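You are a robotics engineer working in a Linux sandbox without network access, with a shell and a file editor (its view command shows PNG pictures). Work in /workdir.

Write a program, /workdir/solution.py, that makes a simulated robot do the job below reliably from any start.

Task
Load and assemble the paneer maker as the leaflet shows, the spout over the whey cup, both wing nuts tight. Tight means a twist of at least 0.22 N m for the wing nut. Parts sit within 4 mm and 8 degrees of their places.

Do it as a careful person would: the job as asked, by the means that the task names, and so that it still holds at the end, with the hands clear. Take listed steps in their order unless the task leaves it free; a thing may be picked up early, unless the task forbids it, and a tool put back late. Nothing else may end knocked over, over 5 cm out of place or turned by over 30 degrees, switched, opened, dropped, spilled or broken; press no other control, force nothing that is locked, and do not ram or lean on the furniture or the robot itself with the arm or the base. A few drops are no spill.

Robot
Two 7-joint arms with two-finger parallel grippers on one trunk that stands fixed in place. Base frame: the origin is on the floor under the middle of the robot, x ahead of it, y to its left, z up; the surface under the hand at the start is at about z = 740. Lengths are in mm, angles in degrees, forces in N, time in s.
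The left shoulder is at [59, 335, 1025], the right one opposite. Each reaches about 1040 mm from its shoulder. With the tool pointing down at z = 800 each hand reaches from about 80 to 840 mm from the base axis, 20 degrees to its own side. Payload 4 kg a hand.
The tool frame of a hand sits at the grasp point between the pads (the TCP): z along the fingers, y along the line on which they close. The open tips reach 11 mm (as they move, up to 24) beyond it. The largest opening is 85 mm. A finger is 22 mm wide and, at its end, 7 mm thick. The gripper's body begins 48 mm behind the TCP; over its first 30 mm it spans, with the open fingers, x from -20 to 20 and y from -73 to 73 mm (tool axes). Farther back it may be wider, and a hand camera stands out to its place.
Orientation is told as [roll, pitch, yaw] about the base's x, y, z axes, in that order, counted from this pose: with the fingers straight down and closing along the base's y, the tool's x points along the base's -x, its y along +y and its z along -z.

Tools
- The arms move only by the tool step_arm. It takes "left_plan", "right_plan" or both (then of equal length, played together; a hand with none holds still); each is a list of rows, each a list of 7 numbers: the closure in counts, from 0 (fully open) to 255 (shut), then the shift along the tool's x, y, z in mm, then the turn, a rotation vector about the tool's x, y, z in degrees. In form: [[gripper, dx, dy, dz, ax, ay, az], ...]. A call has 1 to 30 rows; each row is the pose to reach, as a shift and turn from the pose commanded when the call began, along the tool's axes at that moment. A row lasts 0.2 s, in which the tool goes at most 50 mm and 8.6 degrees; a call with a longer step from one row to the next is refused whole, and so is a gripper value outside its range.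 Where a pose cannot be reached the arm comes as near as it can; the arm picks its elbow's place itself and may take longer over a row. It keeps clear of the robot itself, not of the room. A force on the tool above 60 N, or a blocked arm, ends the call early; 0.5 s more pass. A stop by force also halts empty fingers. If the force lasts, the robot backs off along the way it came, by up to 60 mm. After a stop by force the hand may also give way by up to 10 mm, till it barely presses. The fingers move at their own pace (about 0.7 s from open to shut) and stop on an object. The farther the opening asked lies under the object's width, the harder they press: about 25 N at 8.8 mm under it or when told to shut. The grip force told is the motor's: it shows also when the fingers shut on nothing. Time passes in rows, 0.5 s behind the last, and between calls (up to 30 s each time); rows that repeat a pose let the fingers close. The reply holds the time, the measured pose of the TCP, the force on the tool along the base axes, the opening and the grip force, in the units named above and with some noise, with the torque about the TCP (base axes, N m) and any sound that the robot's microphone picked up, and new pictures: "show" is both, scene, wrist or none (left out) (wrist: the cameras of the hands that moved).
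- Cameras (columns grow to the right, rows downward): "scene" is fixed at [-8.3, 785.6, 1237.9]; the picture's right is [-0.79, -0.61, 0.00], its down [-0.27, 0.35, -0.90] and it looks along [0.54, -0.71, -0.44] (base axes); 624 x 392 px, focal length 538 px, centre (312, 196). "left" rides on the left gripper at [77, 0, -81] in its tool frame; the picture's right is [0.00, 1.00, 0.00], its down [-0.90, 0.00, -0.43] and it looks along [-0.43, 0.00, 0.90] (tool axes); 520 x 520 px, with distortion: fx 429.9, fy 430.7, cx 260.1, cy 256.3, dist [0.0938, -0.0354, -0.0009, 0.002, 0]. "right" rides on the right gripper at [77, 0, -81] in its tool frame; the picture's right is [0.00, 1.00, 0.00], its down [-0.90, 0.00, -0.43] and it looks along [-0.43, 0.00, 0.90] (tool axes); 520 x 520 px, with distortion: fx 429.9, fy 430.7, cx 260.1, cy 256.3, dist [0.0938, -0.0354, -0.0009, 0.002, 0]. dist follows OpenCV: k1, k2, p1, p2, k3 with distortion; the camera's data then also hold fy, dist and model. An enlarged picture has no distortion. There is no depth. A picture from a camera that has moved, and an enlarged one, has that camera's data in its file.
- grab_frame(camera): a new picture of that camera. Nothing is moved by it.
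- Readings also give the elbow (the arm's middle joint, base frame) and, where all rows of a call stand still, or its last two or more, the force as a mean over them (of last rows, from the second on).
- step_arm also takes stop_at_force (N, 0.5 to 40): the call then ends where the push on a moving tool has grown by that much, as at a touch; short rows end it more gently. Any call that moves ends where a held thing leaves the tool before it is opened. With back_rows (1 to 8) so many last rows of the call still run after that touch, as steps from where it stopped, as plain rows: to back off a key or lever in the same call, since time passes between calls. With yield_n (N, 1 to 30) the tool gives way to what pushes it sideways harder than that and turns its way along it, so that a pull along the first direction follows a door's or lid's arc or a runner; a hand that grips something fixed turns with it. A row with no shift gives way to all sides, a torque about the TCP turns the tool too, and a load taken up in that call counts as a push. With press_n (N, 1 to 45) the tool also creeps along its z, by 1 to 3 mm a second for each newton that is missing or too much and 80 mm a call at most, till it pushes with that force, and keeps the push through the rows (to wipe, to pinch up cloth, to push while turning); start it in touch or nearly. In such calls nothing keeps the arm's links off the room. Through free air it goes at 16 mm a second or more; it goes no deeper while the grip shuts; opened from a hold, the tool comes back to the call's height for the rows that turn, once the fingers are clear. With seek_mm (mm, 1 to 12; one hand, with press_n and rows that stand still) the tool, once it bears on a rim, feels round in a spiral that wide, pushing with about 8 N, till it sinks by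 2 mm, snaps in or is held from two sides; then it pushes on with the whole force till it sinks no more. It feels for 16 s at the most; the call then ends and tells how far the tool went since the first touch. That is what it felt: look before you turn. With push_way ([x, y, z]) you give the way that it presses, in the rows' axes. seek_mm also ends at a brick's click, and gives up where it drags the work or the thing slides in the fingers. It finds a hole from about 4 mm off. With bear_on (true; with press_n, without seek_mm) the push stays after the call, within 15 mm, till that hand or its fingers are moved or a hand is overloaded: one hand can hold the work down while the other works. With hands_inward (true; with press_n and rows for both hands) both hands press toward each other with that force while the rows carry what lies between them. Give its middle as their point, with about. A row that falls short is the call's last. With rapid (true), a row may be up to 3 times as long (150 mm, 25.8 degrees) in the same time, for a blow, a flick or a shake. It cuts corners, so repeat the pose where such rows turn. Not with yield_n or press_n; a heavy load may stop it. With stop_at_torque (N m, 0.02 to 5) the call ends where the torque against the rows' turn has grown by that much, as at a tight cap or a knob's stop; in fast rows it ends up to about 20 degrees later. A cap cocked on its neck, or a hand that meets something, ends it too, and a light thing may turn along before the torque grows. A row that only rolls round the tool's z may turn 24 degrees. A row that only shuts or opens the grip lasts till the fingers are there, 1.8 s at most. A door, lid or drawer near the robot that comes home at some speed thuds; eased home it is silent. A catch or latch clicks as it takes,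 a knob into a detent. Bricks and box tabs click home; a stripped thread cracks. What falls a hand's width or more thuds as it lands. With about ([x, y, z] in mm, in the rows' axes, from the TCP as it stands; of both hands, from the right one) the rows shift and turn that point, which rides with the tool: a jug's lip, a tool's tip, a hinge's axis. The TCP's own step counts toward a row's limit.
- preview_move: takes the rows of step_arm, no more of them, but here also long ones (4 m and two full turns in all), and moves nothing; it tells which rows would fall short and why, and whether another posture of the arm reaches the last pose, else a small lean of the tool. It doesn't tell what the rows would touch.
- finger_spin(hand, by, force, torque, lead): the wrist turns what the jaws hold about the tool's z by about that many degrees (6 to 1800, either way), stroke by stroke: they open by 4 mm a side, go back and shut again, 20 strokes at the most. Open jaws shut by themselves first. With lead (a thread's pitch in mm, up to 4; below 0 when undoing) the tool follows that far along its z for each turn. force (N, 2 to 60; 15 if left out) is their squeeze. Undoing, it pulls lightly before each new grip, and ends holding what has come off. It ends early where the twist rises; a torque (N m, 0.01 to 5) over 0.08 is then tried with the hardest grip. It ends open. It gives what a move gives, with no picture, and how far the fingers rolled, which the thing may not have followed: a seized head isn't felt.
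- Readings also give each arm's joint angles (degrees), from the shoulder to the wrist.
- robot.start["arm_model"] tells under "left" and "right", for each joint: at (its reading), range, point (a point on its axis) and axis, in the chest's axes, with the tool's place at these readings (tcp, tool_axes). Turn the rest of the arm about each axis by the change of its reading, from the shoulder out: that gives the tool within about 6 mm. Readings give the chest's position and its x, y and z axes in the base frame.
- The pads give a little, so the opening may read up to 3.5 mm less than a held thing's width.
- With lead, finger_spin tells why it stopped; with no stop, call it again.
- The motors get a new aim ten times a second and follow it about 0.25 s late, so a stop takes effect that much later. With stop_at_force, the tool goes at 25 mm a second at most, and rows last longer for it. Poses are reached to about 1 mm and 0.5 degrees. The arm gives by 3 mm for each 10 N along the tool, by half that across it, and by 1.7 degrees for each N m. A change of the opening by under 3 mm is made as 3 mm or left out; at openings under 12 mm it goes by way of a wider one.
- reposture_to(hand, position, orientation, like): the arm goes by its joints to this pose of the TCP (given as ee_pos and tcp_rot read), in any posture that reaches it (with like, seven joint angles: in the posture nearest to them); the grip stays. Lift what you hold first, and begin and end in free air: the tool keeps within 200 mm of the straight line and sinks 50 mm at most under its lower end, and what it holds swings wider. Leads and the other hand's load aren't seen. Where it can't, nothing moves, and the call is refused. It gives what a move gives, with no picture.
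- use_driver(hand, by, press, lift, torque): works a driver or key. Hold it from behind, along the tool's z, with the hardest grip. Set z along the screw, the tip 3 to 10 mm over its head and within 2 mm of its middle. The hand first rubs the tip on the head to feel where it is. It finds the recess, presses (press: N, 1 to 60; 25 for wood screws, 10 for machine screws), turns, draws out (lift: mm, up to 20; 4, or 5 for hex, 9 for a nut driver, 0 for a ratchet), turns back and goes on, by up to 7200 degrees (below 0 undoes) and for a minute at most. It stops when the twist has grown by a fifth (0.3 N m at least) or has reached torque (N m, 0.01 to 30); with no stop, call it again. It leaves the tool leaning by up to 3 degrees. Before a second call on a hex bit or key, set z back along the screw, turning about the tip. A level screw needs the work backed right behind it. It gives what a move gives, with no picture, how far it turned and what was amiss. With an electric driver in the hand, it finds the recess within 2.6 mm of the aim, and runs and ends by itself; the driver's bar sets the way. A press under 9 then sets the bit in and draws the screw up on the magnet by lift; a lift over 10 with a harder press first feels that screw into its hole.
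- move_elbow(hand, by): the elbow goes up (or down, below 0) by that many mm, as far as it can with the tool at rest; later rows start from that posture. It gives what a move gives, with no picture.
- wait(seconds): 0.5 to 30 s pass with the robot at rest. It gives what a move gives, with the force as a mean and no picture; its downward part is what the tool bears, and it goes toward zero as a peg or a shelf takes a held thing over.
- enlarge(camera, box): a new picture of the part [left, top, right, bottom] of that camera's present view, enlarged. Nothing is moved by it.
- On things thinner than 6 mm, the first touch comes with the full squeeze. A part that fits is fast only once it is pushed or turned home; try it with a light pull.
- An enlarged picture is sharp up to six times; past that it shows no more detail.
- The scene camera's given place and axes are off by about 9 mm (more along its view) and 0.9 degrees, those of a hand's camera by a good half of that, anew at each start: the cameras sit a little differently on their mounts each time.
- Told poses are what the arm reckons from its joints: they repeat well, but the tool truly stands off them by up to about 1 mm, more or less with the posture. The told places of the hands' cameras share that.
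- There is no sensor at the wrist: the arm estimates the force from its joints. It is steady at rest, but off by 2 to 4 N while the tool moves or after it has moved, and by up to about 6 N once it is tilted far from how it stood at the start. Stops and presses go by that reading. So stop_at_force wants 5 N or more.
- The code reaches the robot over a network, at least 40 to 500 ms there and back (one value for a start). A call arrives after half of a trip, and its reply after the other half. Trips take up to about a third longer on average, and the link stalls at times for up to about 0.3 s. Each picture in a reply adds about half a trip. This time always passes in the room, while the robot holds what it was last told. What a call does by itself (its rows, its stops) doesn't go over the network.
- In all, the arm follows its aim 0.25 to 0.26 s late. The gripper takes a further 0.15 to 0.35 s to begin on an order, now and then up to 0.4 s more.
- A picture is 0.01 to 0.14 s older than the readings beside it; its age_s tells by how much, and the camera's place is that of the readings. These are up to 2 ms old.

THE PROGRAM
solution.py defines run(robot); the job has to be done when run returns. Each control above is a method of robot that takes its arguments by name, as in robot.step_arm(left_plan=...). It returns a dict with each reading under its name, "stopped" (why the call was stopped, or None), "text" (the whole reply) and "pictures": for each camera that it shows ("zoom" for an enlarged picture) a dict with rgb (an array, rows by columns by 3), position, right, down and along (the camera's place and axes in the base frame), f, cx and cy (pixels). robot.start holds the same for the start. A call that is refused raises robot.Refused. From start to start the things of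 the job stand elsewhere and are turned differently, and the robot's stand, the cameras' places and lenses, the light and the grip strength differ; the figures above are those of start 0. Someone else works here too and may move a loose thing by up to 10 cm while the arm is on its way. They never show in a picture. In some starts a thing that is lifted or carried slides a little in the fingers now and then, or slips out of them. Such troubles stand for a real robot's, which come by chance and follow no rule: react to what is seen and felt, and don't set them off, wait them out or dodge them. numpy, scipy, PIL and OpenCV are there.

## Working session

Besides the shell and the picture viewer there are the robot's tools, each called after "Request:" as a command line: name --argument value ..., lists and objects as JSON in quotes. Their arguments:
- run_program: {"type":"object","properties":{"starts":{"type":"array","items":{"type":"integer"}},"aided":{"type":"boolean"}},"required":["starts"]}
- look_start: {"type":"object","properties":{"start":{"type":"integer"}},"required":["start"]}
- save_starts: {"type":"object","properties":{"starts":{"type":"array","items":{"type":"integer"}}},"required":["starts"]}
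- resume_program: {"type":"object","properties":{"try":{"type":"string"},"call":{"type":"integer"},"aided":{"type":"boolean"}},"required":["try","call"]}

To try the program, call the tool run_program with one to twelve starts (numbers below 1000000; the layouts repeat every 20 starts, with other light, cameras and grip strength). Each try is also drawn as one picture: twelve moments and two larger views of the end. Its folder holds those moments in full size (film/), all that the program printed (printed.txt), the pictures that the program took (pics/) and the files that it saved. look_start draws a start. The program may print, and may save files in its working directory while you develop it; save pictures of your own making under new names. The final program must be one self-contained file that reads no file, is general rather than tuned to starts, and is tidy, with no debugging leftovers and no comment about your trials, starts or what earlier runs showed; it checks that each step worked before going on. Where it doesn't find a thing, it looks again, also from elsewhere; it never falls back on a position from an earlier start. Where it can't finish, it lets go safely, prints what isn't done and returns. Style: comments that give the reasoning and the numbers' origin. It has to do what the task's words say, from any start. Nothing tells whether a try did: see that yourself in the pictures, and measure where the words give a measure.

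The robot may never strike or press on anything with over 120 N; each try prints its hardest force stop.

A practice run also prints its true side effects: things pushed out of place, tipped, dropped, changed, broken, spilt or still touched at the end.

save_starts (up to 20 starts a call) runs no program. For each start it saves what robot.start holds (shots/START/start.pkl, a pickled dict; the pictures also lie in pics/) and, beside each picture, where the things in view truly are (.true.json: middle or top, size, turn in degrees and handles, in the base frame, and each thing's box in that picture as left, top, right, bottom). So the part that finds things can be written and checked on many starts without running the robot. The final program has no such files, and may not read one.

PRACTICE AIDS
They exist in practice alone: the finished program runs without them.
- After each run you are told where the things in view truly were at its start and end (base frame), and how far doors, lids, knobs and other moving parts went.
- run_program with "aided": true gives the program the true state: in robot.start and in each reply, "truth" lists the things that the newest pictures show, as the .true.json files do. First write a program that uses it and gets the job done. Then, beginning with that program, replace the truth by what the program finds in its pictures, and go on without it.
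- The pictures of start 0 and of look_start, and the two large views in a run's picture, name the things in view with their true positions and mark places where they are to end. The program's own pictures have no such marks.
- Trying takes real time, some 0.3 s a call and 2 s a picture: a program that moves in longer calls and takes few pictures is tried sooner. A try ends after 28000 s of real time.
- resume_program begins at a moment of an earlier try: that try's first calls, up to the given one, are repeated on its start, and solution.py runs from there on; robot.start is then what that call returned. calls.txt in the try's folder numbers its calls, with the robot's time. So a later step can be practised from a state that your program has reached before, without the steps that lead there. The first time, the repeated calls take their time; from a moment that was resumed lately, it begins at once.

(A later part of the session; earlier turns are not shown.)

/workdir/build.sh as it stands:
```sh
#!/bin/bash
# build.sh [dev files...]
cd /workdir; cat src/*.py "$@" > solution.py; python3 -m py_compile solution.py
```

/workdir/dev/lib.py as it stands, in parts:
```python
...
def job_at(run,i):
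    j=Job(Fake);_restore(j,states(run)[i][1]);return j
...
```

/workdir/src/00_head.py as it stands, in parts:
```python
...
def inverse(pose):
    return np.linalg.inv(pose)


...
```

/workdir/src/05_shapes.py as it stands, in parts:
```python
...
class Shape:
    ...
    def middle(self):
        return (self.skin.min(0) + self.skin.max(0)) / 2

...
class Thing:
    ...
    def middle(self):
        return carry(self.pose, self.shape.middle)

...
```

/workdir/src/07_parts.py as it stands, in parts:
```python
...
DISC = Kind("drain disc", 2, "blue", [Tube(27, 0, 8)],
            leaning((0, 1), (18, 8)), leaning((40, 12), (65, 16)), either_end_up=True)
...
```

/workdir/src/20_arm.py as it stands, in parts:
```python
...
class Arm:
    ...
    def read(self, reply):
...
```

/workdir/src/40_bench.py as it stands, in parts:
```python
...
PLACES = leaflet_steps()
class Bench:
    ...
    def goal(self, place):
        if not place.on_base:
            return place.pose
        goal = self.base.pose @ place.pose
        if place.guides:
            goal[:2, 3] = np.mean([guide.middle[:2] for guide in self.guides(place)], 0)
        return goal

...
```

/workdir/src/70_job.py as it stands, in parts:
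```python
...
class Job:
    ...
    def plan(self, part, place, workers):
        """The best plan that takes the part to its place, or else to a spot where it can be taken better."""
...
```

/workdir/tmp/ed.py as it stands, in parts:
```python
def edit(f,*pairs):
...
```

```bash
cd /workdir && cat dev/rec.py dev/tr.py dev/lib.py tmp/ed.py tmp/mont.py tmp/plan_off.py dev/x3.py
```

```text
# ======== DEV ONLY
import pickle,time
class Rec:
    """wraps the robot: logs calls, keeps truth"""
    def __init__(s,robot,quiet=False):
        s._r=robot;s.start=robot.start;s.Refused=robot.Refused;s.truth=robot.start.get('truth');s.n=0;s.f=open('calls_full.txt','w');s.pics=[];s.w={k:robot.start.get(k+'_gripper_width',85) for k in('left','right')};s.tag='';s.t=0
    def __getattr__(s,name):
        fn=getattr(s._r,name)
        def call(**kw):
            s.n+=1
            brief={k:(v if not k.endswith('_plan') else (len(v),v[-1])) for k,v in kw.items()}
            try: r=fn(**kw)
            except s.Refused as e:
                print(s.n,'REFUSED',name,brief,e);print('##',s.n,name,brief,'REFUSED',e,file=s.f,flush=True);raise
            if r.get('truth'): s.truth=r['truth']
            s.t=r.get('t',s.t)
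            for k in s.w: s.w[k]=r.get(k+'_gripper_width',s.w[k])
            side='left' if 'left' in str(kw.get('hand',''))+str(kw.get('camera',''))+' '.join(kw) else 'right'
            other='right' if side=='left' else 'left'
            print('##',s.n,name,brief,'=>',' | '.join(l.replace(side+'_','') for l in r['text'].split('\n') if not l.startswith((other,'chest',side+'_elbow',side+' joints allow'))),file=s.f,flush=True)
            for c,P in (r.get('pictures') or {}).items():
                d={k:v for k,v in P.items() if k!='rgb'}
                with open('views.pkl','ab') as f: pickle.dump(dict(n=s.n,cam=kw.get('camera',c),zoom=c=='zoom',w=s.w.get(kw.get('camera',c),85),tag=s.tag,truth=r.get('truth'),pic={k:v for k,v in d.items() if k!='jpg'}),f)
            return r
        return call
    def things(s,name): return [t for t in s.truth if t['name']==name]
np.set_printoptions(suppress=True,precision=2,linewidth=170)

# ======== DEV trace
import sys,traceback,os
_R=[None];_n=[0]
def _draw(v,things,text=''):
    im=np.ascontiguousarray(v.rgb[:,:,::-1])
    for t in things:
        P,_=t.shape.edges(carry(inverse(t.pose),v.eye));P=carry(t.pose,P)
        for u in v.project(P):
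            if (abs(u)<3000).all(): cv2.circle(im,tuple((u*16).astype(int)),18,(255,0,255),-1,cv2.LINE_AA,4)
    cv2.putText(im,text,(3,20),0,.7,(0,255,255),2);return im
def _save(name,views,things,text=''):
    cv2.imwrite('d%04d_%s.jpg'%(_R[0].n,name),np.hstack([_draw(v,things,'%d %s %s'%(_R[0].n,name,text)) for v in views]),[1,85])
def _t(t): return '%s s=%.2f %s tilt %.0f'%(getattr(t.shape,'name','tip'),t.score,t.middle.round(1),tilt_of(t.pose))
def _state(j):
    b=j.bench;f=lambda t:(getattr(t.shape,'name','leaflet'),t.pose.tolist(),t.score)
    return dict(cal=[(w.camera_offset.tolist(),w.camera_error.tolist(),w.closure) for w in j.workers],worker=j.workers.index(j.worker),leaflet=f(b.leaflet),base=f(b.base),boards=[f(t) for t in b.boards],loose=[f(t) for t in b.loose],fitted={PLACES.index(p):f(t) for p,t in b.fitted.items()})
def _restore(j,s):
    K={k.name:k for k in PARTS+[BASE,CURD_BOARD,SPRING_BOARD]};K['leaflet']=LEAFLET
    g=lambda x:Thing(K[x[0]],np.array(x[1]),x[2]);b=j.bench
    for w,c in zip(j.workers,s['cal']): w.camera_offset,w.camera_error,w.closure=np.array(c[0]),np.array(c[1]),c[2]
    j.worker=j.workers[s['worker']];b.leaflet=g(s['leaflet']);b.base=g(s['base']);b.boards=[g(x) for x in s['boards']];b.loose=[g(x) for x in s['loose']];b.fitted={PLACES[int(i)]:g(x) for i,x in s['fitted'].items()}
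def trace(what,v):
    R=_R[0]
    if R is None: return
    s=v.get('self');P=lambda *a:print('[%d t%.0f c%.0f]'%(R.n,R.t,time.process_time()),what,*a)
    if what=='fixture': P(*[_t(t) for t in v['found'][:2]])
    elif what=='survey':
        P(v['middle'].round());[print('    ',_t(t),'gap %.1f'%t.gap(s.bench.firm)) for t in s.bench.loose if t.shape in v['kinds']];_save('survey',v['views'],s.bench.loose+s.bench.boards)
    elif what=='examine': t=v['seen'];P(_t(t),'moved',t.middle-v['part'].middle,'gap %.1f'%t.gap(s.bench.firm));_save(what,v['views'],[t],'%.2f'%t.score)
    elif what=='base':
        t=v['seen'];d=inverse(s.bench.base.pose)@t.pose;P(s.worker.side,'s=%.2f'%t.score,t.pose[:3,3],'moved',d[:3,3],'%.2f'%heading(d[:,0]))
        if v['views']:_save(what,v['views'],[t],'%.2f'%t.score)
    elif what=='plan':
        p=v['plan'];P(p.worker.side,'cost %.1f'%p.cost,'direct' if p.place.on_base else 'ASIDE','H',inverse(p.style)[:3,3],'lean %.0f'%(180-tilt_of(p.style)),'tilts %.0f %.0f'%(180-tilt_of(p.grasp),180-tilt_of(p.release)),'sweep',p.sweep)
    elif what=='pregrasp': t=v['seen'];P('s=%.2f'%t.score,t.middle-v['part'].middle,'q',s.joints.round());_save(what,[v['view']],[t],'%.2f'%t.score)
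    elif what=='grip': P('left %.1f'%v['left'],'w',s.opening,'g',s.squeeze,'miss',(s.pose-v['grasp'])[:3,3],'F',s.force)
    elif what=='hold':
        t=v['seen'];T=v['view'].tool;a,b=v['squashed'],inverse(T)@t.pose
        P(t.shape.name,'s=%.2f'%t.score,'d',carry(b,t.shape.middle)-carry(a,t.shape.middle),'r',turn_vector(b@inverse(a)));_save(what,[v['view']],[t],'%.2f'%t.score)
    elif what=='goal':
        t=v['seen'];P('s=',*['%.2f'%x.score for x in t],'d(tool)',turn((heading(s.worker.pose[:,1])+90)*EZ)[:3,:3].T@v['moved'],'q',s.worker.joints.round());_save(what,[v['view']],t+s.worker.load(s.worker.pose))
    elif what=='mark': P('s=%.2f'%v['seen'].score,'moved',v['seen'].middle-v['mark'].middle,'at',(inverse(s.bench.base.pose)@v['seen'].pose)[:3,3])
    elif what=='lower': P('left %.1f'%v['left'],'of',v['entry'],'miss',(s.pose-v['release'])[:3,3],'F',s.force,s.stopped or '')
    elif what=='inspect': t=v['seen'];P(t.shape.name,'s=%.2f'%t.score,'off',v['off'][:3,3],'turned %.1f'%v['turned']);_save(what,v['close'],[t],'%.2f'%t.score)
    elif what=='step':
        i=PLACES.index(v['place']) if v['place'] else len(PLACES);P('=====',i,v['place'] and v['place'].kind.name)
        open('states.txt','a').write(repr((i,R.n,_state(s)))+'\n')
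    else: P(v.get('note'))
    if what=='pic': _save(v['name'],v['views'],v['things'])
_run=run
def _wrap(f):
    def g(robot):
        out=sys.stdout;sys.stdout=open('out.txt','w',buffering=1);_R[0]=Rec(robot)
        try: f(_R[0])
        except Exception: traceback.print_exc(file=sys.stdout)
        sys.stdout=out;L=open('out.txt').read().strip().split('\n');print(sum('Trying again' in l for l in L),'retries;',L[-1][:150])
    return g
run=_wrap(_run)
import glob,pickle,os,re,sys,json,time
exec(''.join(open(f).read() for f in sorted(glob.glob('/workdir/src/*.py'))))
np.set_printoptions(suppress=True,precision=2,linewidth=170)
def records(run):
    out=[]
    with open(run+'/views.pkl','rb') as f:
        while True:
            try: out.append(pickle.load(f))
            except EOFError: break
    files=[f for f in sorted(glob.glob(run+'/pics/*.png'),key=lambda f:int(os.path.basename(f).split('_')[0])) if not os.path.basename(f).startswith('000')]
    if len(files)!=len(out): print('count',len(files),len(out))
    for r,f in zip(out,files): r['file']=f
    return out
def states(run): return {i:(n,s) for i,n,s in map(eval,open(run+'/states.txt'))}
def run_of(i): return glob.glob(f'/workdir/runs/00[678]_start{i}')[0]
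@functools.cache
def _recs(run): return {r['n']:r for r in records(run)},states(run)[min(states(run))][1]['cal']
def view(run,n):
    R,cal=_recs(run);r=R[n];o,e,_=cal[r['cam']=='right']
    return View(dict(r['pic'],rgb=cv2.imread(r['file'])[:,:,::-1]),r['cam'],r['w'],np.array(o),np.array(e))
exec(open('/workdir/dev/tr.py').read())
class Fake:
    start=pickle.load(open('/workdir/shots/0/start.pkl','rb'))
def job_at(run,i):
    j=Job(Fake);_restore(j,states(run)[i][1]);return j
def truth_of(i): return json.load(open(f'/workdir/shots/{i%20}/pics/000_scene.true.json'))['things']
def plane_pic(v,T,xr,yr,k,step=10):
    xs=np.arange(xr[0],xr[1],1/k);ys=np.arange(yr[1],yr[0],-1/k)
    P=np.dstack([*np.meshgrid(xs,ys),np.zeros((len(ys),len(xs)))]);uv=v.project(carry(T,P)).astype('f4')
    im=cv2.remap(v.rgb[:,:,::-1],uv[...,0],uv[...,1],cv2.INTER_CUBIC)
    for x in range(int(np.ceil(xr[0]/step))*step,xr[1],step):
        for y in range(int(np.ceil(yr[0]/step))*step,yr[1],step):
            cv2.circle(im,(int((x-xr[0])*k),int((yr[1]-y)*k)),1,(255,255,0),-1)
        if x%(2*step)==0:cv2.putText(im,str(x),(int((x-xr[0])*k)-8,10),0,.35,(0,255,255))
    for y in range(int(np.ceil(yr[0]/step))*step,yr[1],step): cv2.putText(im,str(y),(0,int((yr[1]-y)*k)+3),0,.35,(0,255,255))
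    return im
def hcat(ims):
    H=max(i.shape[0] for i in ims);return np.hstack([cv2.copyMakeBorder(i,0,H-i.shape[0],0,4,0) for i in ims])
def vcat(ims):
    W=max(i.shape[1] for i in ims);return np.vstack([cv2.copyMakeBorder(i,0,4,0,W-i.shape[1],0) for i in ims])
def grid(ims,c): return vcat([hcat(ims[i:i+c]) for i in range(0,len(ims),c)])
def edit(f,*pairs):
    s=open(f).read()
    for a,b in zip(pairs[::2],pairs[1::2]):
        if isinstance(a,tuple):
            i=s.index(a[0]);j=s.index(a[1],i) if a[1] else len(s);s=s[:i]+b+s[j:]
        else:
            assert a in s,(f,a);s=s.replace(a,b)
    open(f,'w').write(s)
import sys,cv2,numpy as np
out,cols,size=sys.argv[1],int(sys.argv[2]),int(sys.argv[3])
ims=[]
for f in sys.argv[4:]:
    im=cv2.imread(f); s=size/max(im.shape[:2]); im=cv2.resize(im,None,fx=s,fy=s,interpolation=cv2.INTER_AREA if s<1 else cv2.INTER_CUBIC)
    cv2.putText(im,'/'.join(f.split('/')[-3::2])[:40],(3,14),0,0.45,(255,0,255),1); ims.append(im)
H=max(i.shape[0] for i in ims);W=max(i.shape[1] for i in ims)
ims=[cv2.copyMakeBorder(i,0,H-i.shape[0],0,W-i.shape[1],0) for i in ims]
while len(ims)%cols: ims.append(np.zeros_like(ims[0]))
cv2.imwrite(out,np.vstack([np.hstack(ims[i:i+cols]) for i in range(0,len(ims),cols)]))
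exec(open('dev/lib.py').read())
R=pickle.load(open('tmp/cands.pkl','rb'))
class Fake:
    start=pickle.load(open('shots/0/start.pkl','rb'))
def why(j,p,pl):
    if not os.environ.get('WHY'): return
    print('WHY',p.shape.name,p.middle,'z',p.pose[:3,2],'x',p.pose[:3,0],'gap',p.gap(j.bench.firm),'goal',j.bench.goal(pl)[:3,3])
    b=j.bench;W=GRIPS[p.shape].width;sink=np.clip(p.gap(b.firm),-3,3)
    for w in j.workers:
      n=0
      for c,st in GRIPS[p.shape].styles:
        lean=round(180-tilt_of(st))
        for P in shift(0,0,-sink)@p.pose@p.shape.twins[::max(1,len(p.shape.twins)//4)]@st:
            if P[2,2]<-.5 and w.leeway(P)[0]>-15 and n<14:
                n+=1;print('  ',w.side,'lean',lean,inverse(st)[:3,3],'tilt %.0f'%(180-tilt_of(P)),w.posture(P)[0].round(),'tips %.1f %.1f body %.1f fore %.1f'%(Thing(fingers(W,3.),P).gap(b.firm),Thing(fingers(W,3.),P).gap([t for t in b.loose if t is not p]),Thing(hand_body(W+6),P).gap(b.things(p)),w.forearm(P).gap(b.things(p))),'rel %.1f'%plan_release(w,p,st,pl)[0])
def one(i):
    out=[]
    j=Job(Fake);b=j.bench
    c=pickle.load(open(glob.glob(f'tmp/cal_00[678]_start{i}.pkl')[0],'rb'));b.leaflet=leaflet_from(np.vstack([c['left'][1],c['right'][1]]))
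    def fx(K):
        p,s=R[i][K.name][0];return Thing(K,shift(*p[:2,3],740)@turn(heading(p[:,0])*EZ),s)
    b.base=fx(BASE);b.boards=[fx(CURD_BOARD),fx(SPRING_BOARD)]
    b.take_stock([right_way_up(Thing(K,p,s)) for K in PARTS for p,s in R[i][K.name] if K in(SPRING,NUT) or min(tilt_of(p),180-tilt_of(p) if K.either_end_up else 180)<(70 if K in(SEAT,WASHER) else 25)])
    for pl in PLACES:
        ps=[p for p in b.loose if p.shape is pl.kind]
        if ps:
            p=best_of(ps);t=time.time();j.worker=j.nearest_worker(p.middle)
            try:
                P=j.plan(p,pl,j.workers);out.append('%s:%s%s%.1f<%.0f/%.0fs'%(pl.kind.name.split()[-1][:4],P.worker.side[0].upper(),'' if P.place.on_base else '*',P.cost,180-tilt_of(P.style),time.time()-t))
            except Setback as e: out.append('%s:FAIL(%.0f)/%.0fs'%(pl.kind.name,tilt_of(p.pose),time.time()-t));why(j,p,pl)
            b.loose.remove(p)
        else: out.append('-')
        b.fitted[pl]=Thing(pl.kind,b.goal(pl))
    print(i,*out,flush=True)
import multiprocessing as mp
with mp.get_context('fork').Pool(2) as p: p.map(one,list(map(int,sys.argv[1:])),1)
def _x(robot):
    j=Job(robot);A=j.workers[1]
    for w in j.workers:
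        w.move(shift(0,0,1120-w.pose[2,3])@w.pose,40);w.reposture(w.parking)
    rng=np.random.default_rng(1)
    for X in([480,-250,930],[640,-30,1030]):
        aim=shift(X)@turn(150*EZ)@FINGERS_DOWN;A.reposture(shift(0,0,50)@aim);A.reposture(aim)
        def go(d,n,**k):
            nonlocal aim
            new=shift(d)@aim;S=inverse(aim)@np.array([shift(np.array(d)*(i+1)/n)@aim for i in range(n)]);A.send(np.hstack([S[:,:3,3],0*S[:,:3,3]]),**k);aim=new
            e=[(A.pose-aim)[:3,3]]
            for m in(1,3,10): A.send(np.zeros((m,6)));e.append((A.pose-aim)[:3,3])
            print(np.round(d,1),*[x.round(1) for x in e],turn_vector(A.pose@inverse(aim)).round(1),A.force,A.joints[2])
        go([0,0,0],1)
        for d in([40,0,0],[-40,0,0],[0,40,0],[0,-40,0],[0,0,40],[0,0,-40],[0,0,40]): go(d,4)
        for i in range(4): go([0,0,-10],6,stop_at_force=7)
        for d in([.5,0,0],[.5,0,0],[-.5,0,0],[-.5,0,0],[0,.5,0],[0,.5,0],[0,-.5,0],[0,-.5,0],[0,0,-2],[0,0,-2]): go(d,1)
run=_wrap(_x)
```

```bash
cd /workdir && export OMP_NUM_THREADS=1 OPENBLAS_NUM_THREADS=1 && python3 - <<'E'
exec(open('tmp/ed.py').read())
edit('src/40_bench.py','[guide.middle[:2] for guide','[guide.pose[:2, 3] for guide')
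E
cat > tmp/t1.py <<'E'
exec(open('dev/lib.py').read())
for r in (0,3,14):
    j=job_at(f'runs/018_start{r}',2);b=j.bench
    for p in b.loose:
        if p.shape is DISC:
            t=time.time()
            try:
                P=j.plan(p,PLACES[2],j.workers);print(r,P.worker.side,P.cost,P.place.on_base,inverse(P.style)[:3,3],time.time()-t)
            except Setback as e: print(r,e,time.time()-t)
E
python3 tmp/t1.py
```

```text
0 left 3.309013141958273 True [-8.09  0.   24.51] 2.6461031436920166
0 left 2.9543558243635766 True [-8.09  0.   24.51] 2.4059343338012695
3 left 1.8963338721921974 True [-0.   0.  24.6] 2.692405939102173
3 left 3.3358399270230503 True [-8.09  0.   24.51] 2.9765331745147705
14 left 2.0523400650788983 True [-0.   0.  24.6] 2.6615781784057617
14 left 1.80590942205938 True [-0.   0.  24.6] 4.4561028480529785
```

```bash
cd /workdir && ./build.sh dev/rec.py dev/tr.py
```

```text
(no output)
```

Request:
run_program --starts '[0,3,14]' --aided true

```text
start 0: the program ran to its end; ended at 604 s after 163 calls; force stops 0; side effects: none; picture: runs/019_start0/film.png
truly, at the start (base frame, mm): paneer maker base middle [468.0, 32.0, 846.0], turned 169.0 degrees; drip dish middle [606.0, 411.0, 759.0], turned -40.0 degrees; whey cup middle [344.0, -166.0, 762.0], turned 71.0 degrees; drain disc middle [378.0, 370.0, 754.0], turned 103.0 degrees; cake of curd middle [474.0, 343.0, 758.0], turned -72.0 degrees; drain disc middle [474.0, 450.0, 754.0], turned -84.0 degrees; cake of curd middle [369.0, 218.0, 758.0], turned 9.0 degrees; cheese hoop middle [561.0, 238.0, 781.0], turned 23.0 degrees; follower middle [451.0, 232.0, 768.0], turned 13.0 degrees; press bar middle [580.0, -236.0, 757.0], turned -76.0 degrees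; spring seat middle [319.0, -354.0, 750.0], turned 89.0 degrees; press spring middle [399.0, -175.0, 765.0], turned 130.0 degrees; thick washer middle [477.0, -172.0, 752.0], turned 149.0 degrees; spring seat middle [464.0, -231.0, 754.0], turned -19.0 degrees; press spring middle [512.0, -289.0, 765.0], turned 164.0 degrees; thick washer middle [510.0, -348.0, 752.0], turned -173.0 degrees
truly, at the end (base frame, mm): paneer maker base middle [468.0, 32.0, 846.0], turned 169.0 degrees; drip dish middle [465.0, 17.0, 798.0], turned 169.0 degrees; whey cup middle [478.0, 89.0, 774.0], turned 78.0 degrees; drain disc middle [378.0, 370.0, 754.0], turned 103.0 degrees; cake of curd middle [474.0, 343.0, 758.0], turned -72.0 degrees; drain disc middle [474.0, 450.0, 754.0], turned -84.0 degrees; cake of curd middle [369.0, 218.0, 758.0], turned 9.0 degrees; cheese hoop middle [561.0, 238.0, 781.0], turned 23.0 degrees; follower middle [451.0, 232.0, 768.0], turned 13.0 degrees; press bar middle [580.0, -236.0, 757.0], turned -76.0 degrees; spring seat middle [319.0, -354.0, 750.0], turned 89.0 degrees; press spring middle [399.0, -175.0, 765.0], turned 130.0 degrees; thick washer middle [477.0, -172.0, 752.0], turned 149.0 degrees; spring seat middle [464.0, -231.0, 754.0], turned -19.0 degrees; press spring middle [512.0, -289.0, 765.0], turned 164.0 degrees; thick washer middle [510.0, -348.0, 752.0], turned -173.0 degrees
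8 retries; Not finished: the drain disc could not be fitted.

start 3: the program ran to its end; ended at 1139 s after 731 calls; force stops 0; side effects: pp bar is still touched; picture: runs/019_start3/film.png
truly, at the start (base frame, mm): paneer maker base middle [562.0, -78.0, 846.0], turned -75.0 degrees; drip dish middle [698.0, 312.0, 758.0], turned -9.0 degrees; whey cup middle [553.0, -334.0, 762.0], turned 123.0 degrees; drain disc middle [479.0, 109.0, 753.0], turned -138.0 degrees; cake of curd middle [556.0, 335.0, 758.0], turned 175.0 degrees; drain disc middle [486.0, 202.0, 754.0], turned -45.0 degrees; cake of curd middle [462.0, 337.0, 754.0], turned -29.0 degrees; cheese hoop middle [731.0, 141.0, 781.0], turned -9.0 degrees; follower middle [567.0, 129.0, 768.0], turned 90.0 degrees; press bar middle [712.0, -360.0, 757.0], turned -90.0 degrees; spring seat middle [555.0, -276.0, 754.0], turned 162.0 degrees; press spring middle [468.0, -374.0, 755.0], turned 5.0 degrees; thick washer middle [631.0, -305.0, 752.0], turned 29.0 degrees; press spring middle [460.0, -440.0, 755.0], turned 101.0 degrees; wing nut middle [457.0, -331.0, 750.0], turned 91.0 degrees; wing nut middle [563.0, -429.0, 758.0], turned -73.0 degrees
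truly, at the end (base frame, mm): paneer maker base middle [562.0, -78.0, 846.0], turned -75.0 degrees; drip dish middle [577.0, -74.0, 798.0], turned -76.0 degrees; whey cup middle [506.0, -92.0, 774.0], turned 143.0 degrees; drain disc middle [587.0, -71.0, 822.0], turned 22.0 degrees; cake of curd middle [588.0, -71.0, 810.0], turned 162.0 degrees; drain disc middle [587.0, -71.0, 798.0], turned 21.0 degrees; cake of curd middle [588.0, -71.0, 834.0], turned -161.0 degrees; cheese hoop middle [587.0, -70.0, 825.0], turned -28.0 degrees; follower middle [587.0, -71.0, 860.0], turned 71.0 degrees; press bar middle [456.0, -53.0, 1139.0], turned -99.0 degrees; spring seat middle [555.0, -276.0, 754.0], turned 162.0 degrees; press spring middle [468.0, -374.0, 755.0], turned 5.0 degrees; spring seat middle [762.0, -412.0, 751.0], turned 150.0 degrees; press spring middle [460.0, -440.0, 755.0], turned 101.0 degrees; wing nut middle [457.0, -331.0, 750.0], turned 91.0 degrees; wing nut middle [564.0, -431.0, 758.0], turned -73.0 degrees
8 retries; Not finished: the press bar could not be fitted.

start 14: the program ran to its end; ended at 588 s after 305 calls; force stops 0; side effects: pp bar is still touched; picture: runs/019_start14/film.png
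truly, at the start (base frame, mm): paneer maker base middle [577.0, 16.0, 846.0], turned 149.0 degrees; drip dish middle [703.0, 452.0, 755.0], turned 149.0 degrees; whey cup middle [413.0, -170.0, 758.0], turned 108.0 degrees; drain disc middle [571.0, 212.0, 754.0], turned -56.0 degrees; cake of curd middle [537.0, 424.0, 758.0], turned 33.0 degrees; drain disc middle [469.0, 346.0, 754.0], turned -101.0 degrees; cake of curd middle [547.0, 331.0, 758.0], turned -101.0 degrees; cheese hoop middle [684.0, 272.0, 781.0], turned 110.0 degrees; follower middle [458.0, 229.0, 768.0], turned -106.0 degrees; press bar middle [662.0, -260.0, 757.0], turned -90.0 degrees; spring seat middle [520.0, -166.0, 754.0], turned 149.0 degrees; press spring middle [412.0, -291.0, 755.0], turned -131.0 degrees; thick washer middle [413.0, -235.0, 742.0], turned 34.0 degrees; spring seat middle [545.0, -232.0, 754.0], turned -23.0 degrees; press spring middle [615.0, -194.0, 765.0], turned -86.0 degrees; thick washer middle [713.0, -180.0, 749.0], turned 93.0 degrees
truly, at the end (base frame, mm): paneer maker base middle [577.0, 16.0, 846.0], turned 149.0 degrees; drip dish middle [568.0, 5.0, 798.0], turned 160.0 degrees; whey cup middle [607.0, 67.0, 774.0], turned 31.0 degrees; drain disc middle [565.0, -6.0, 822.0], turned -107.0 degrees; cake of curd middle [565.0, -6.0, 834.0], turned -42.0 degrees; drain disc middle [565.0, -6.0, 798.0], turned -78.0 degrees; cake of curd middle [564.0, -5.0, 810.0], turned 164.0 degrees; cheese hoop middle [565.0, -5.0, 825.0], turned 52.0 degrees; follower middle [565.0, -5.0, 860.0], turned -150.0 degrees; press bar middle [551.0, 17.0, 1164.0], turned -180.0 degrees; spring seat middle [520.0, -166.0, 754.0], turned 149.0 degrees; press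 spring middle [412.0, -291.0, 755.0], turned -131.0 degrees; thick washer middle [413.0, -235.0, 742.0], turned 34.0 degrees; spring seat middle [545.0, -232.0, 754.0], turned -23.0 degrees; press spring middle [615.0, -194.0, 765.0], turned -86.0 degrees; thick washer middle [713.0, -180.0, 749.0], turned 93.0 degrees
9 retries; Not finished: the press bar could not be fitted.
```

```bash
cd /workdir; grep -A30 "===== 2" runs/019_start0/out.txt | head -20; echo; grep -A200 "===== 2" runs/019_start14/out.txt | grep -v "] mark" | cut -c1-150
```

```text
[131 t336 c39] step ===== 2 drain disc
[135 t347 c39] examine drain disc s=0.83 [377.7 369.4 753.6] tilt 0 moved [ 0.43  0.15 -1.18] gap -0.6
Trying again: there is no way to take the drain disc.
[139 t384 c113] examine drain disc s=0.91 [377.9 369.1 754.1] tilt 0 moved [ 0.26 -0.33  0.52] gap -0.0
Trying again: there is no way to take the drain disc.
[143 t420 c181] examine drain disc s=0.87 [377.9 369.1 754.4] tilt 0 moved [-0.08 -0.01  0.31] gap 0.2
Trying again: there is no way to take the drain disc.
[147 t457 c244] examine drain disc s=0.57 [377.6 369.4 753.4] tilt 0 moved [-0.23  0.35 -0.99] gap -0.8
Trying again: there is no way to take the drain disc.
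[151 t494 c308] examine drain disc s=0.79 [474.3 449.2 753.8] tilt 1 moved [-0.22 -0.05 -0.65] gap -0.5
Trying again: there is no way to take the drain disc.
[155 t530 c377] examine drain disc s=0.68 [474.4 449.  754.1] tilt 1 moved [ 0.09 -0.21  0.31] gap -0.3
Trying again: there is no way to take the drain disc.
[159 t566 c450] examine drain disc s=0.80 [474.1 448.9 753.7] tilt 1 moved [-0.29 -0.11 -0.38] gap -0.5
Trying again: there is no way to take the drain disc.
[163 t603 c519] examine drain disc s=0.72 [474.3 449.1 754.3] tilt 1 moved [0.2  0.19 0.58] gap 0.0
Trying again: there is no way to take the drain disc.
Not finished: the drain disc could not be fitted.

[144 t319 c42] step ===== 2 drain disc
[148 t328 c43] examine drain disc s=0.65 [468.9 346.3 754.4] tilt 1 moved [-0.09  0.15  0.28] gap -0.1
[148 t328 c46] plan left cost 2.1 direct H [-0.   0.  24.6] lean 0 tilts 1 0 sweep 6.0
[151 t336 c46] pregrasp s=0.69 [ 0.28 -0.16 -0.07] q [-21.  35. -26. 112.  23.  38. -26.]
[153 t341 c46] grip left 0.0 w 53.3 g 30.8 miss [-0.33  0.01 -0.41] F [ 1.  -0.4  4.2]
[156 t349 c46] hold drain disc s=0.72 d [-0.92 -0.12  1.31] r [ 0.47 -0.08  0.03]
[156 t349 c46] goal s= 0.38 d(tool) [ 0.21 -0.01  0.06] q [ 24.  52. -21.  65.  18.  66. -74.]
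[158 t353 c46] lower left 0.0 of 12 miss [ 0.19 -0.32 -0.07] F [1.2 0.5 3.1] 
[166 t361 c46] base left s=0.43 [576.87  16.95 740.  ] moved [0.07 0.02 0.  ] -0.10
[166 t361 c47] inspect drain disc s=0.60 off [-0.54 -0.29 -0.24] turned 0.4
[166 t361 c47] step ===== 3 cake of curd
[170 t368 c47] examine cake of curd s=0.53 [547.6 331.5 757.7] tilt 3 moved [0.35 0.82 1.55] gap -1.4
[170 t368 c50] plan left cost 0.2 direct H [-0.    0.   22.57] lean 0 tilts 3 0 sweep 6.0
[173 t375 c50] pregrasp s=0.54 [ 0.31 -0.51 -0.03] q [-23.  44. -33.  97.  28.  46. -27.]
[175 t380 c50] grip left 0.0 w 47.6 g 3.3 miss [-0.46  0.07  0.81] F [2.3 0.4 4.5]
[179 t388 c51] hold cake of curd s=0.50 d [-0.89 -0.06  0.68] r [0.12 0.28 0.29]
[179 t388 c51] goal s= 0.75 d(tool) [-0.77  0.42 -0.32] q [ 13.  59. -51.  65.  44.  74.  31.]
[181 t392 c51] lower left 0.0 of 4 miss [-0.33  0.3   0.04] F [ 0.7 -0.1  2.3] 
[189 t399 c51] base left s=0.40 [576.99  16.79 740.  ] moved [-0.18  0.07 -0.  ] -0.04
[189 t399 c51] inspect cake of curd s=0.59 off [ 0.48 -0.55 -0.44] turned 3.9
[189 t399 c51] step ===== 4 drain disc
[193 t406 c52] examine drain disc s=0.69 [571.  212.2 753.8] tilt 0 moved [-0.35  0.03 -0.23] gap -0.4
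[193 t406 c52] plan left cost 0.0 direct H [-0.   0.  21.6] lean 0 tilts 0 0 sweep 6.0
[196 t410 c52] pregrasp s=0.84 [ 0.38  0.05 -0.06] q [ -9.  50. -38.  87.  35.  55. -31.]
[198 t415 c52] grip left 0.0 w 53.6 g 31.7 miss [ 0.34 -1.06  0.76] F [ 1.2 -0.8  4.4]
[201 t421 c52] hold drain disc s=0.76 d [-0.4   0.03  0.78] r [ 0.26  0.01 -0.01]
[201 t421 c52] goal s= 0.75 d(tool) [-0.23  0.63 -0.16] q [ 14.  58. -49.  63.  41.  75.   4.]
[203 t424 c52] lower left 0.0 of 2 miss [-0.08 -0.09 -0.07] F [-0.7 -1.1  3.7] 
[211 t432 c53] base left s=0.44 [577.28  17.33 740.  ] moved [ 0.03 -0.61  0.  ] 0.12
[211 t432 c53] inspect drain disc s=0.72 off [-0.38 -0.24 -0.4 ] turned 0.6
[211 t432 c53] step ===== 5 cake of curd
[215 t441 c53] examine cake of curd s=0.58 [537.4 424.9 757.7] tilt 4 moved [0.36 0.27 1.02] gap -1.8
[215 t441 c54] plan left cost 0.0 direct H [-0.    0.   22.57] lean 0 tilts 4 0 sweep 6.0
[218 t446 c54] pregrasp s=0.46 [-0.05 -0.03 -0.04] q [-32.  45. -29.  93.  22.  50. -20.]
[220 t451 c54] grip left 0.0 w 47.6 g 3.7 miss [-0.13  0.57  0.57] F [1.  1.6 4.8]
[224 t459 c54] hold cake of curd s=0.46 d [-0.79  0.01  0.79] r [0.09 3.04 0.07]
[224 t459 c54] goal s= 0.75 0.79 d(tool) [-0.2  -0.28 -0.19] q [ 15.  56. -44.  63.  37.  74.   6.]
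[226 t462 c54] lower left 0.0 of 2 miss [ 0.52 -0.24  0.4 ] F [ 0.2 -0.1  4.4] 
[234 t470 c54] base left s=0.45 [577.25  17.07 740.  ] moved [-0.12  0.24 -0.  ] -0.08
[234 t470 c54] inspect cake of curd s=0.55 off [-0.93 -0.39  0.16] turned 2.9
[234 t470 c54] step ===== 6 cheese hoop
[238 t476 c55] examine cheese hoop s=0.61 [684.1 271.8 780.9] tilt 0 moved [0.13 1.93 1.8 ] gap -0.1
[238 t476 c55] plan left cost 0.0 direct H [-0.   0.  60.3] lean 0 tilts 0 0 sweep 6.0
[241 t481 c55] pregrasp s=0.63 [-0.28 -0.   -0.06] q [ -8.  58. -34.  58.  30.  73. -18.]
[243 t485 c55] grip left 0.0 w 61.9 g 34.1 miss [-0.32 -0.43  0.41] F [ 1.1 -0.1  2.3]
[246 t491 c56] hold cheese hoop s=0.56 d [-0.2  -0.15  0.29] r [-0.13 -0.24 -0.06]
[246 t491 c56] goal s= 0.54 0.59 d(tool) [-0.29 -0.07 -0.01] q [ 14.  52. -46.  61.  35.  80.   7.]
[249 t500 c56] lower left 0.0 of 48 miss [0.28 0.12 0.12] F [-0.3 -1.2  3.3] 
[257 t507 c56] base left s=0.47 [577.46  17.37 740.  ] moved [-0.02 -0.36  0.  ] 0.05
[257 t507 c56] inspect cheese hoop s=0.62 off [ 0.18 -0.62  0.1 ] turned 0.4
[257 t507 c56] step ===== 7 follower
[261 t514 c56] examine follower s=0.48 [458.4 229.4 768.2] tilt 1 moved [0.24 0.37 0.39] gap -0.0
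[261 t514 c56] plan left cost 0.1 direct H [-0.    0.   44.87] lean 0 tilts 1 0 sweep 6.0
[264 t517 c56] pregrasp s=0.48 [ 0.16 -0.3  -0.02] q [ -7.  34. -31. 110.  26.  43. -23.]
[266 t522 c56] grip left 0.0 w 49.9 g 32.0 miss [-1.27  0.   -0.09] F [ 1.1 -0.4  4.8]
[269 t529 c57] hold follower s=0.43 d [-0.83  0.13  1.02] r [-0.33 -1.21 -0.03]
[269 t529 c57] goal s= 0.53 d(tool) [-0.1  -0.37 -0.  ] q [ 17.  52. -42.  59.  33.  80.   8.]
[271 t533 c57] lower left 0.0 of 14 miss [-1.15 -0.04  0.39] F [ 1.2 -1.7  1.7] 
[279 t540 c57] base left s=0.48 [577.26  17.32 740.  ] moved [0.15 0.15 0.  ] -0.03
[279 t540 c57] inspect follower s=0.48 off [-0.62 -0.48 -0.13] turned 1.3
[279 t540 c57] step ===== 8 press bar
[284 t550 c57] base right s=0.52 [577.79  17.1  740.  ] moved [-0.57 -0.09  0.  ] 0.00
[288 t557 c58] examine press bar s=0.77 [ 662.3 -259.2  755.9] tilt 0 moved [-0.02  0.05  0.2 ] gap -1.4
[288 t557 c58] plan right cost 0.1 direct H [-0.    0.   25.33] lean 0 tilts 0 0 sweep 6.0
[291 t562 c58] pregrasp s=0.77 [ 0.09 -0.74  0.02] q [ -3.  54. -20.  67.  18.  61.  72.]
[293 t567 c58] grip left 0.0 w 32.0 g 33.7 miss [-0.41 -0.26 -0.1 ] F [-2.2  0.4  1.3]
[297 t575 c58] hold press bar s=0.67 d [0.02 0.14 0.28] r [ 0.04 -0.04 -0.22]
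[297 t575 c58] goal s= 0.00 0.00 d(tool) [0. 0. 0.] q [ 34.  43.   4.  52.  -3.  85. -62.]
[305 t588 c64] base right s=0.15 [781.78 764.25 740.  ] moved [ 209.37 -745.66    0.01] 114.03
Trying again: the base is nowhere to be seen.
Trying again: there is no clear way for the arm.
Trying again: there is no clear way for the arm.
Trying again: there is no clear way for the arm.
Trying again: there is no clear way for the arm.
Trying again: there is no clear way for the arm.
Trying again: there is no clear way for the arm.
Trying again: there is no clear way for the arm.
Not finished: the press bar could not be fitted.
```

```bash
cd /workdir && grep -A70 "===== 8" runs/019_start3/out.txt | grep -v "] mark" | cut -c1-150
```

```text
[268 t493 c48] step ===== 8 press bar
[273 t503 c49] base right s=0.44 [562.81 -77.79 740.  ] moved [ 0.27 -0.64 -0.  ] 0.21
[277 t510 c49] examine press bar s=0.67 [ 712.6 -360.   755.7] tilt 1 moved [-0.55  0.38 -0.36] gap -1.7
[277 t510 c49] plan right cost 0.3 direct H [-0.    0.   25.33] lean 0 tilts 1 0 sweep 6.0
[280 t515 c49] pregrasp s=0.69 [-0.3  -0.46  0.01] q [  3.  58.  14.  55. -13.  67. -80.]
[282 t520 c49] grip left 0.0 w 32.0 g 27.8 miss [-0.02  0.17 -0.19] F [ 1.3 -0.4  0.8]
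[286 t530 c49] hold press bar s=0.71 d [0.3  0.07 0.43] r [0.07 1.09 0.12]
[286 t530 c49] goal s= 0.00 0.00 d(tool) [0. 0. 0.] q [ 15.  43. -26.  55.  17.  85.  68.]
[290 t534 c50] base right s=0.26 [563.02 -77.76 740.  ] moved [0.03 0.21 0.  ] -0.06
[292 t537 c50] hold press bar s=0.69 d [-0.06  0.02  0.2 ] r [0.04 0.22 0.01]
[292 t537 c50] goal s= 0.00 0.00 d(tool) [0. 0. 0.] q [ 17.  43. -24.  54.  17.  86.  68.]
[296 t541 c50] base right s=0.23 [563.25 -77.62 740.  ] moved [-0.07  0.26 -0.  ] 0.09
[298 t543 c50] hold press bar s=0.65 d [ 0.01 -0.02  0.05] r [ 0.01 -0.   -0.  ]
[298 t543 c50] goal s= 0.00 0.00 d(tool) [0. 0. 0.] q [ 16.  43. -25.  55.  18.  85.  68.]
[302 t548 c50] base right s=0.26 [563.08 -77.64 740.  ] moved [-0.03 -0.18  0.  ] -0.10
[304 t550 c50] hold press bar s=0.66 d [-0.36  0.13 -0.29] r [-0.03  0.49  0.19]
[304 t550 c50] goal s= 0.00 0.00 d(tool) [0. 0. 0.] q [ 17.  43. -24.  54.  17.  86.  69.]
[308 t555 c51] base right s=0.26 [562.97 -77.71 740.  ] moved [ 0.04 -0.14  0.  ] -0.03
[310 t558 c51] hold press bar s=0.64 d [-0.04  0.02 -0.05] r [-0.03 -0.01 -0.  ]
[310 t558 c51] goal s= 0.00 0.00 d(tool) [0. 0. 0.] q [ 17.  43. -24.  55.  18.  86.  68.]
[314 t563 c51] base right s=0.25 [562.73 -77.75 740.  ] moved [-0.02 -0.24 -0.  ] 0.17
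[316 t566 c51] hold press bar s=0.62 d [-0.04 -0.01  0.13] r [ 0.01 -0.32 -0.03]
[316 t566 c51] goal s= 0.00 0.00 d(tool) [0. 0. 0.] q [ 16.  43. -25.  55.  18.  86.  68.]
[320 t570 c51] base right s=0.25 [562.64 -77.61 740.  ] moved [-0.16 -0.05  0.  ] -0.14
[322 t573 c51] hold press bar s=0.65 d [ 0.07  0.03 -0.14] r [-0.02  0.21  0.02]
[322 t573 c51] goal s= 0.00 0.00 d(tool) [0. 0. 0.] q [ 17.  43. -24.  55.  18.  85.  68.]
[326 t577 c52] base right s=0.23 [562.79 -77.53 740.  ] moved [-0.03  0.16 -0.  ] 0.05
[328 t579 c52] hold press bar s=0.68 d [-0.04 -0.1   0.32] r [ 0.03 -0.59 -0.08]
[328 t579 c52] goal s= 0.00 0.00 d(tool) [0. 0. 0.] q [ 16.  43. -25.  54.  19.  86.  68.]
[332 t583 c52] base right s=0.24 [562.75 -77.67 740.  ] moved [ 0.12 -0.08  0.  ] -0.04
Trying again: the press bar does not go into its place.
[335 t590 c52] hold press bar s=0.68 d [ 0.21 -0.11  0.13] r [ 0.02 -0.65 -0.21]
[337 t593 c52] lower left 0.0 of 2 miss [-0.4   0.46  0.26] F [ 2.4  1.7 -0.4] 
[345 t609 c52] base left s=0.46 [563.47 -77.6  740.  ] moved [0.11 0.71 0.  ] -0.16
[349 t616 c53] examine press bar s=0.80 [531.3 201.8 756.8] tilt 0 moved [ 0.83  0.52 -0.49] gap -0.7
[349 t616 c53] plan left cost 0.7 direct H [-0.    0.   25.33] lean 0 tilts 0 0 sweep 6.0
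[352 t620 c53] pregrasp s=0.88 [0.47 0.04 0.  ] q [  4.  41. -17.  96.  15.  46.  -5.]
[354 t624 c53] grip left 0.0 w 32.0 g 27.0 miss [-0.08 -0.57 -0.2 ] F [ 1.2  2.6 -0.2]
[357 t630 c53] hold press bar s=0.65 d [-0.15 -0.06  0.42] r [-0.03  0.28  0.01]
[357 t630 c53] goal s= 0.00 0.00 d(tool) [0. 0. 0.] q [ 33.  59. -26.  21.  23. 102.  33.]
[361 t635 c53] base left s=0.23 [563.65 -77.02 740.  ] moved [-0.52  0.31 -0.  ] -0.03
[363 t638 c53] hold press bar s=0.70 d [-0.05  0.05  0.3 ] r [-0.04 -0.39  0.06]
[363 t638 c53] goal s= 0.00 0.00 d(tool) [0. 0. 0.] q [ 33.  60. -30.  21.  26. 102.  33.]
[367 t642 c53] base left s=0.23 [563.42 -77.6  740.  ] moved [ 0.51 -0.36  0.  ] -0.02
[369 t645 c54] hold press bar s=0.66 d [-0.15 -0.01  0.13] r [-0.03 -0.03  0.02]
[369 t645 c54] goal s= 0.00 0.00 d(tool) [0. 0. 0.] q [ 32.  59. -30.  22.  26. 102.  32.]
[373 t650 c54] base left s=0.23 [563.67 -76.98 740.  ] moved [-0.53  0.4  -0.  ] 0.01
[375 t651 c54] hold press bar s=0.68 d [0.15 0.02 0.01] r [-0.02  0.08  0.01]
[375 t651 c54] goal s= 0.00 0.00 d(tool) [0. 0. 0.] q [ 32.  59. -34.  22.  29. 101.  32.]
[379 t655 c54] base left s=0.23 [563.53 -77.32 740.  ] moved [ 0.28 -0.22  0.  ] -0.04
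[381 t658 c54] hold press bar s=0.56 d [-0.2   0.    0.19] r [ 0.01 -0.41  0.08]
```

```bash
cd /workdir && python3 tmp/mont.py tmp/m.png 2 700 runs/019_start3/d0286_goal.jpg runs/019_start14/d0297_goal.jpg runs/019_start3/d0290_base.jpg runs/019_start14/d0305_base.jpg; grep -B22 "===== 2" runs/019_start0/out.txt | cut -c1-140; grep "] mark" runs/019_start3/out.txt | head -36
```

```text
[89 t248 c31] lower left 0.0 of 4 miss [-0.31  0.26 -0.01] F [-0.3 -0.4  2.4] 
[97 t258 c31] base right s=0.34 [468.13  31.53 740.  ] moved [ 0.42  1.03 -0.  ] 0.15
[97 t258 c31] mark s=0.50 moved [ 0.75  0.41 -0.  ] at [ -0.52 -58.07  20.07]
[97 t258 c31] inspect whey cup s=0.73 off [ 0.27 -0.48 -0.81] turned 0.7
[97 t258 c31] step ===== 1 drip dish
[102 t272 c32] base left s=0.43 [467.38  31.88 740.  ] moved [ 0.8  -0.21  0.01] -0.38
[102 t272 c32] mark s=0.72 moved [-0.84 -0.06 -0.03] at [  0.3  -57.86  20.04]
[102 t272 c32] mark s=0.57 moved [-0.98 -0.06  0.81] at [ 81.16  25.54 212.52]
[102 t272 c32] mark s=0.42 moved [ 0.08 -0.65  1.1 ] at [-79.94  25.97 212.68]
[106 t281 c35] examine drip dish s=0.44 [606.3 410.2 759.5] tilt 11 moved [-0.4   0.83  0.56] gap 0.4
[106 t281 c36] plan left cost 0.7 direct H [ -0.   -44.7   29.68] lean 0 tilts 11 0 sweep 6.0
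[109 t292 c36] pregrasp s=0.41 [-0.34 -0.49  0.03] q [  -9.   63.    6.   45.   -4.   83. -113.]
[111 t298 c36] grip left 0.0 w 4.8 g 23.0 miss [ 0.43 -0.11  0.08] F [1.7 1.4 1.3]
[115 t309 c37] hold drip dish s=0.40 d [0.8  0.68 0.18] r [0.06 0.4  0.07]
[115 t309 c37] goal s= 0.13 d(tool) [-0.02  0.01  0.  ] q [ 26.  45. -30.  85.  25.  57. -37.]
[119 t316 c37] base left s=0.39 [467.65  31.72 740.  ] moved [-0.26  0.09 -0.  ] 0.03
[119 t316 c37] mark s=0.45 moved [ 0.14  0.32 -0.25] at [-80.01  25.63 212.43]
[121 t320 c37] hold drip dish s=0.45 d [ 0.16  0.26 -0.18] r [-0.28  0.17  0.07]
[121 t320 c37] goal s= 0.15 d(tool) [-0.01  0.01  0.  ] q [ 27.  45. -30.  84.  24.  58. -37.]
[123 t326 c37] lower left 0.0 of 8.5 miss [ 0.38 -0.23  1.08] F [0.8 1.4 1.5] 
[131 t336 c37] base left s=0.37 [467.56  31.88 740.  ] moved [ 0.12 -0.14  0.  ] 0.07
[131 t336 c39] inspect drip dish s=0.41 off [0.17 0.7  1.19] turned 0.5
[131 t336 c39] step ===== 2 drain disc
[75 t182 c31] mark s=0.64 moved [-0.02 -0.21 -0.6 ] at [  0.2  -57.57  19.4 ]
[75 t182 c31] mark s=0.55 moved [-0.6  -0.21 -1.31] at [-79.95  25.37 210.69]
[97 t214 c32] mark s=0.48 moved [-0.15  0.47  0.46] at [ -0.29 -57.6   19.86]
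[102 t225 c33] mark s=0.61 moved [ 0.14 -0.2   0.88] at [ -0.06 -57.51  20.74]
[102 t225 c33] mark s=0.54 moved [-0.8   0.07  0.04] at [ 79.73  25.25 212.04]
[102 t225 c33] mark s=0.49 moved [0.01 0.12 1.  ] at [-80.06  25.41 211.68]
[268 t493 c48] mark s=0.54 moved [-0.27  0.12  0.3 ] at [ 79.55  25.01 212.34]
[273 t503 c49] mark s=0.47 moved [ 0.17 -0.13 -1.19] at [ 79.72  25.14 211.15]
[273 t503 c49] mark s=0.45 moved [-0.01  0.16 -0.87] at [-80.22  25.44 210.82]
[290 t534 c50] mark s=0.44 moved [-0.43  0.   -0.35] at [-80.33  25.03 210.47]
[296 t541 c50] mark s=0.63 moved [-0.11 -0.16 -0.91] at [  0.07 -57.66  19.83]
[296 t541 c50] mark s=0.25 moved [ 0.43 -0.35  0.4 ] at [-79.89  25.35 210.86]
[302 t548 c50] mark s=0.45 moved [-0.37  0.1  -0.3 ] at [-80.08  25.01 210.56]
[308 t555 c51] mark s=0.46 moved [-0.09  0.12  0.09] at [-80.22  24.95 210.65]
[314 t563 c51] mark s=0.49 moved [ 0.65 -0.18  0.16] at [-79.88  25.54 210.82]
[320 t570 c51] mark s=0.28 moved [-0.26  0.09  0.09] at [-80.03  25.31 210.9 ]
[326 t577 c52] mark s=0.66 moved [ 0.23  0.04 -0.27] at [  0.09 -57.43  19.56]
[326 t577 c52] mark s=0.26 moved [ 0.23 -0.03  0.13] at [-79.94  25.53 211.03]
[332 t583 c52] mark s=0.32 moved [-0.24 -0.18 -0.13] at [-79.83  25.25 210.9 ]
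[345 t609 c52] mark s=0.50 moved [-0.08 -0.03  0.58] at [ 79.73  25.05 211.73]
[345 t609 c52] mark s=0.46 moved [-0.36  0.32  0.63] at [-80.23  24.99 211.53]
[361 t635 c53] mark s=0.57 moved [-0.54  0.14  0.07] at [ -0.18 -57.92  19.63]
[361 t635 c53] mark s=0.33 moved [-0.12  0.12 -0.12] at [ 79.58  24.97 211.61]
[367 t642 c53] mark s=0.29 moved [ 0.39 -0.26  0.02] at [ 79.94  25.28 211.62]
[373 t650 c54] mark s=0.57 moved [ 0.12 -0.01 -0.05] at [ -0.14 -57.81  19.58]
[373 t650 c54] mark s=0.32 moved [-0.24  0.2  -0.1 ] at [ 79.68  25.1  211.52]
[379 t655 c54] mark s=0.30 moved [ 0.06 -0.27  0.2 ] at [ 79.95  25.09 211.72]
[385 t662 c55] mark s=0.29 moved [-0.09  0.06 -0.14] at [ 79.87  25.02 211.58]
[397 t675 c55] mark s=0.31 moved [ 0.14 -0.15  0.01] at [ 80.06  25.12 211.59]
[403 t683 c56] mark s=0.61 moved [ 0.14 -0.06  0.12] at [ -0.04 -57.69  19.7 ]
[403 t683 c56] mark s=0.32 moved [0.07 0.37 0.16] at [ 79.71  25.28 211.76]
[425 t718 c57] mark s=0.57 moved [-0.07  0.1   0.19] at [ -0.16 -57.73  19.9 ]
[425 t718 c57] mark s=0.31 moved [-0.09  0.08 -0.04] at [ 79.61  25.21 211.71]
[431 t724 c57] mark s=0.30 moved [-0.06 -0.12  0.  ] at [ 79.71  25.13 211.71]
[437 t730 c58] mark s=0.29 moved [ 0.24 -0.1  -0.07] at [ 79.86  25.34 211.65]
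[443 t739 c58] mark s=0.36 moved [-0.36  0.02  0.32] at [-80.34  24.64 211.85]
```

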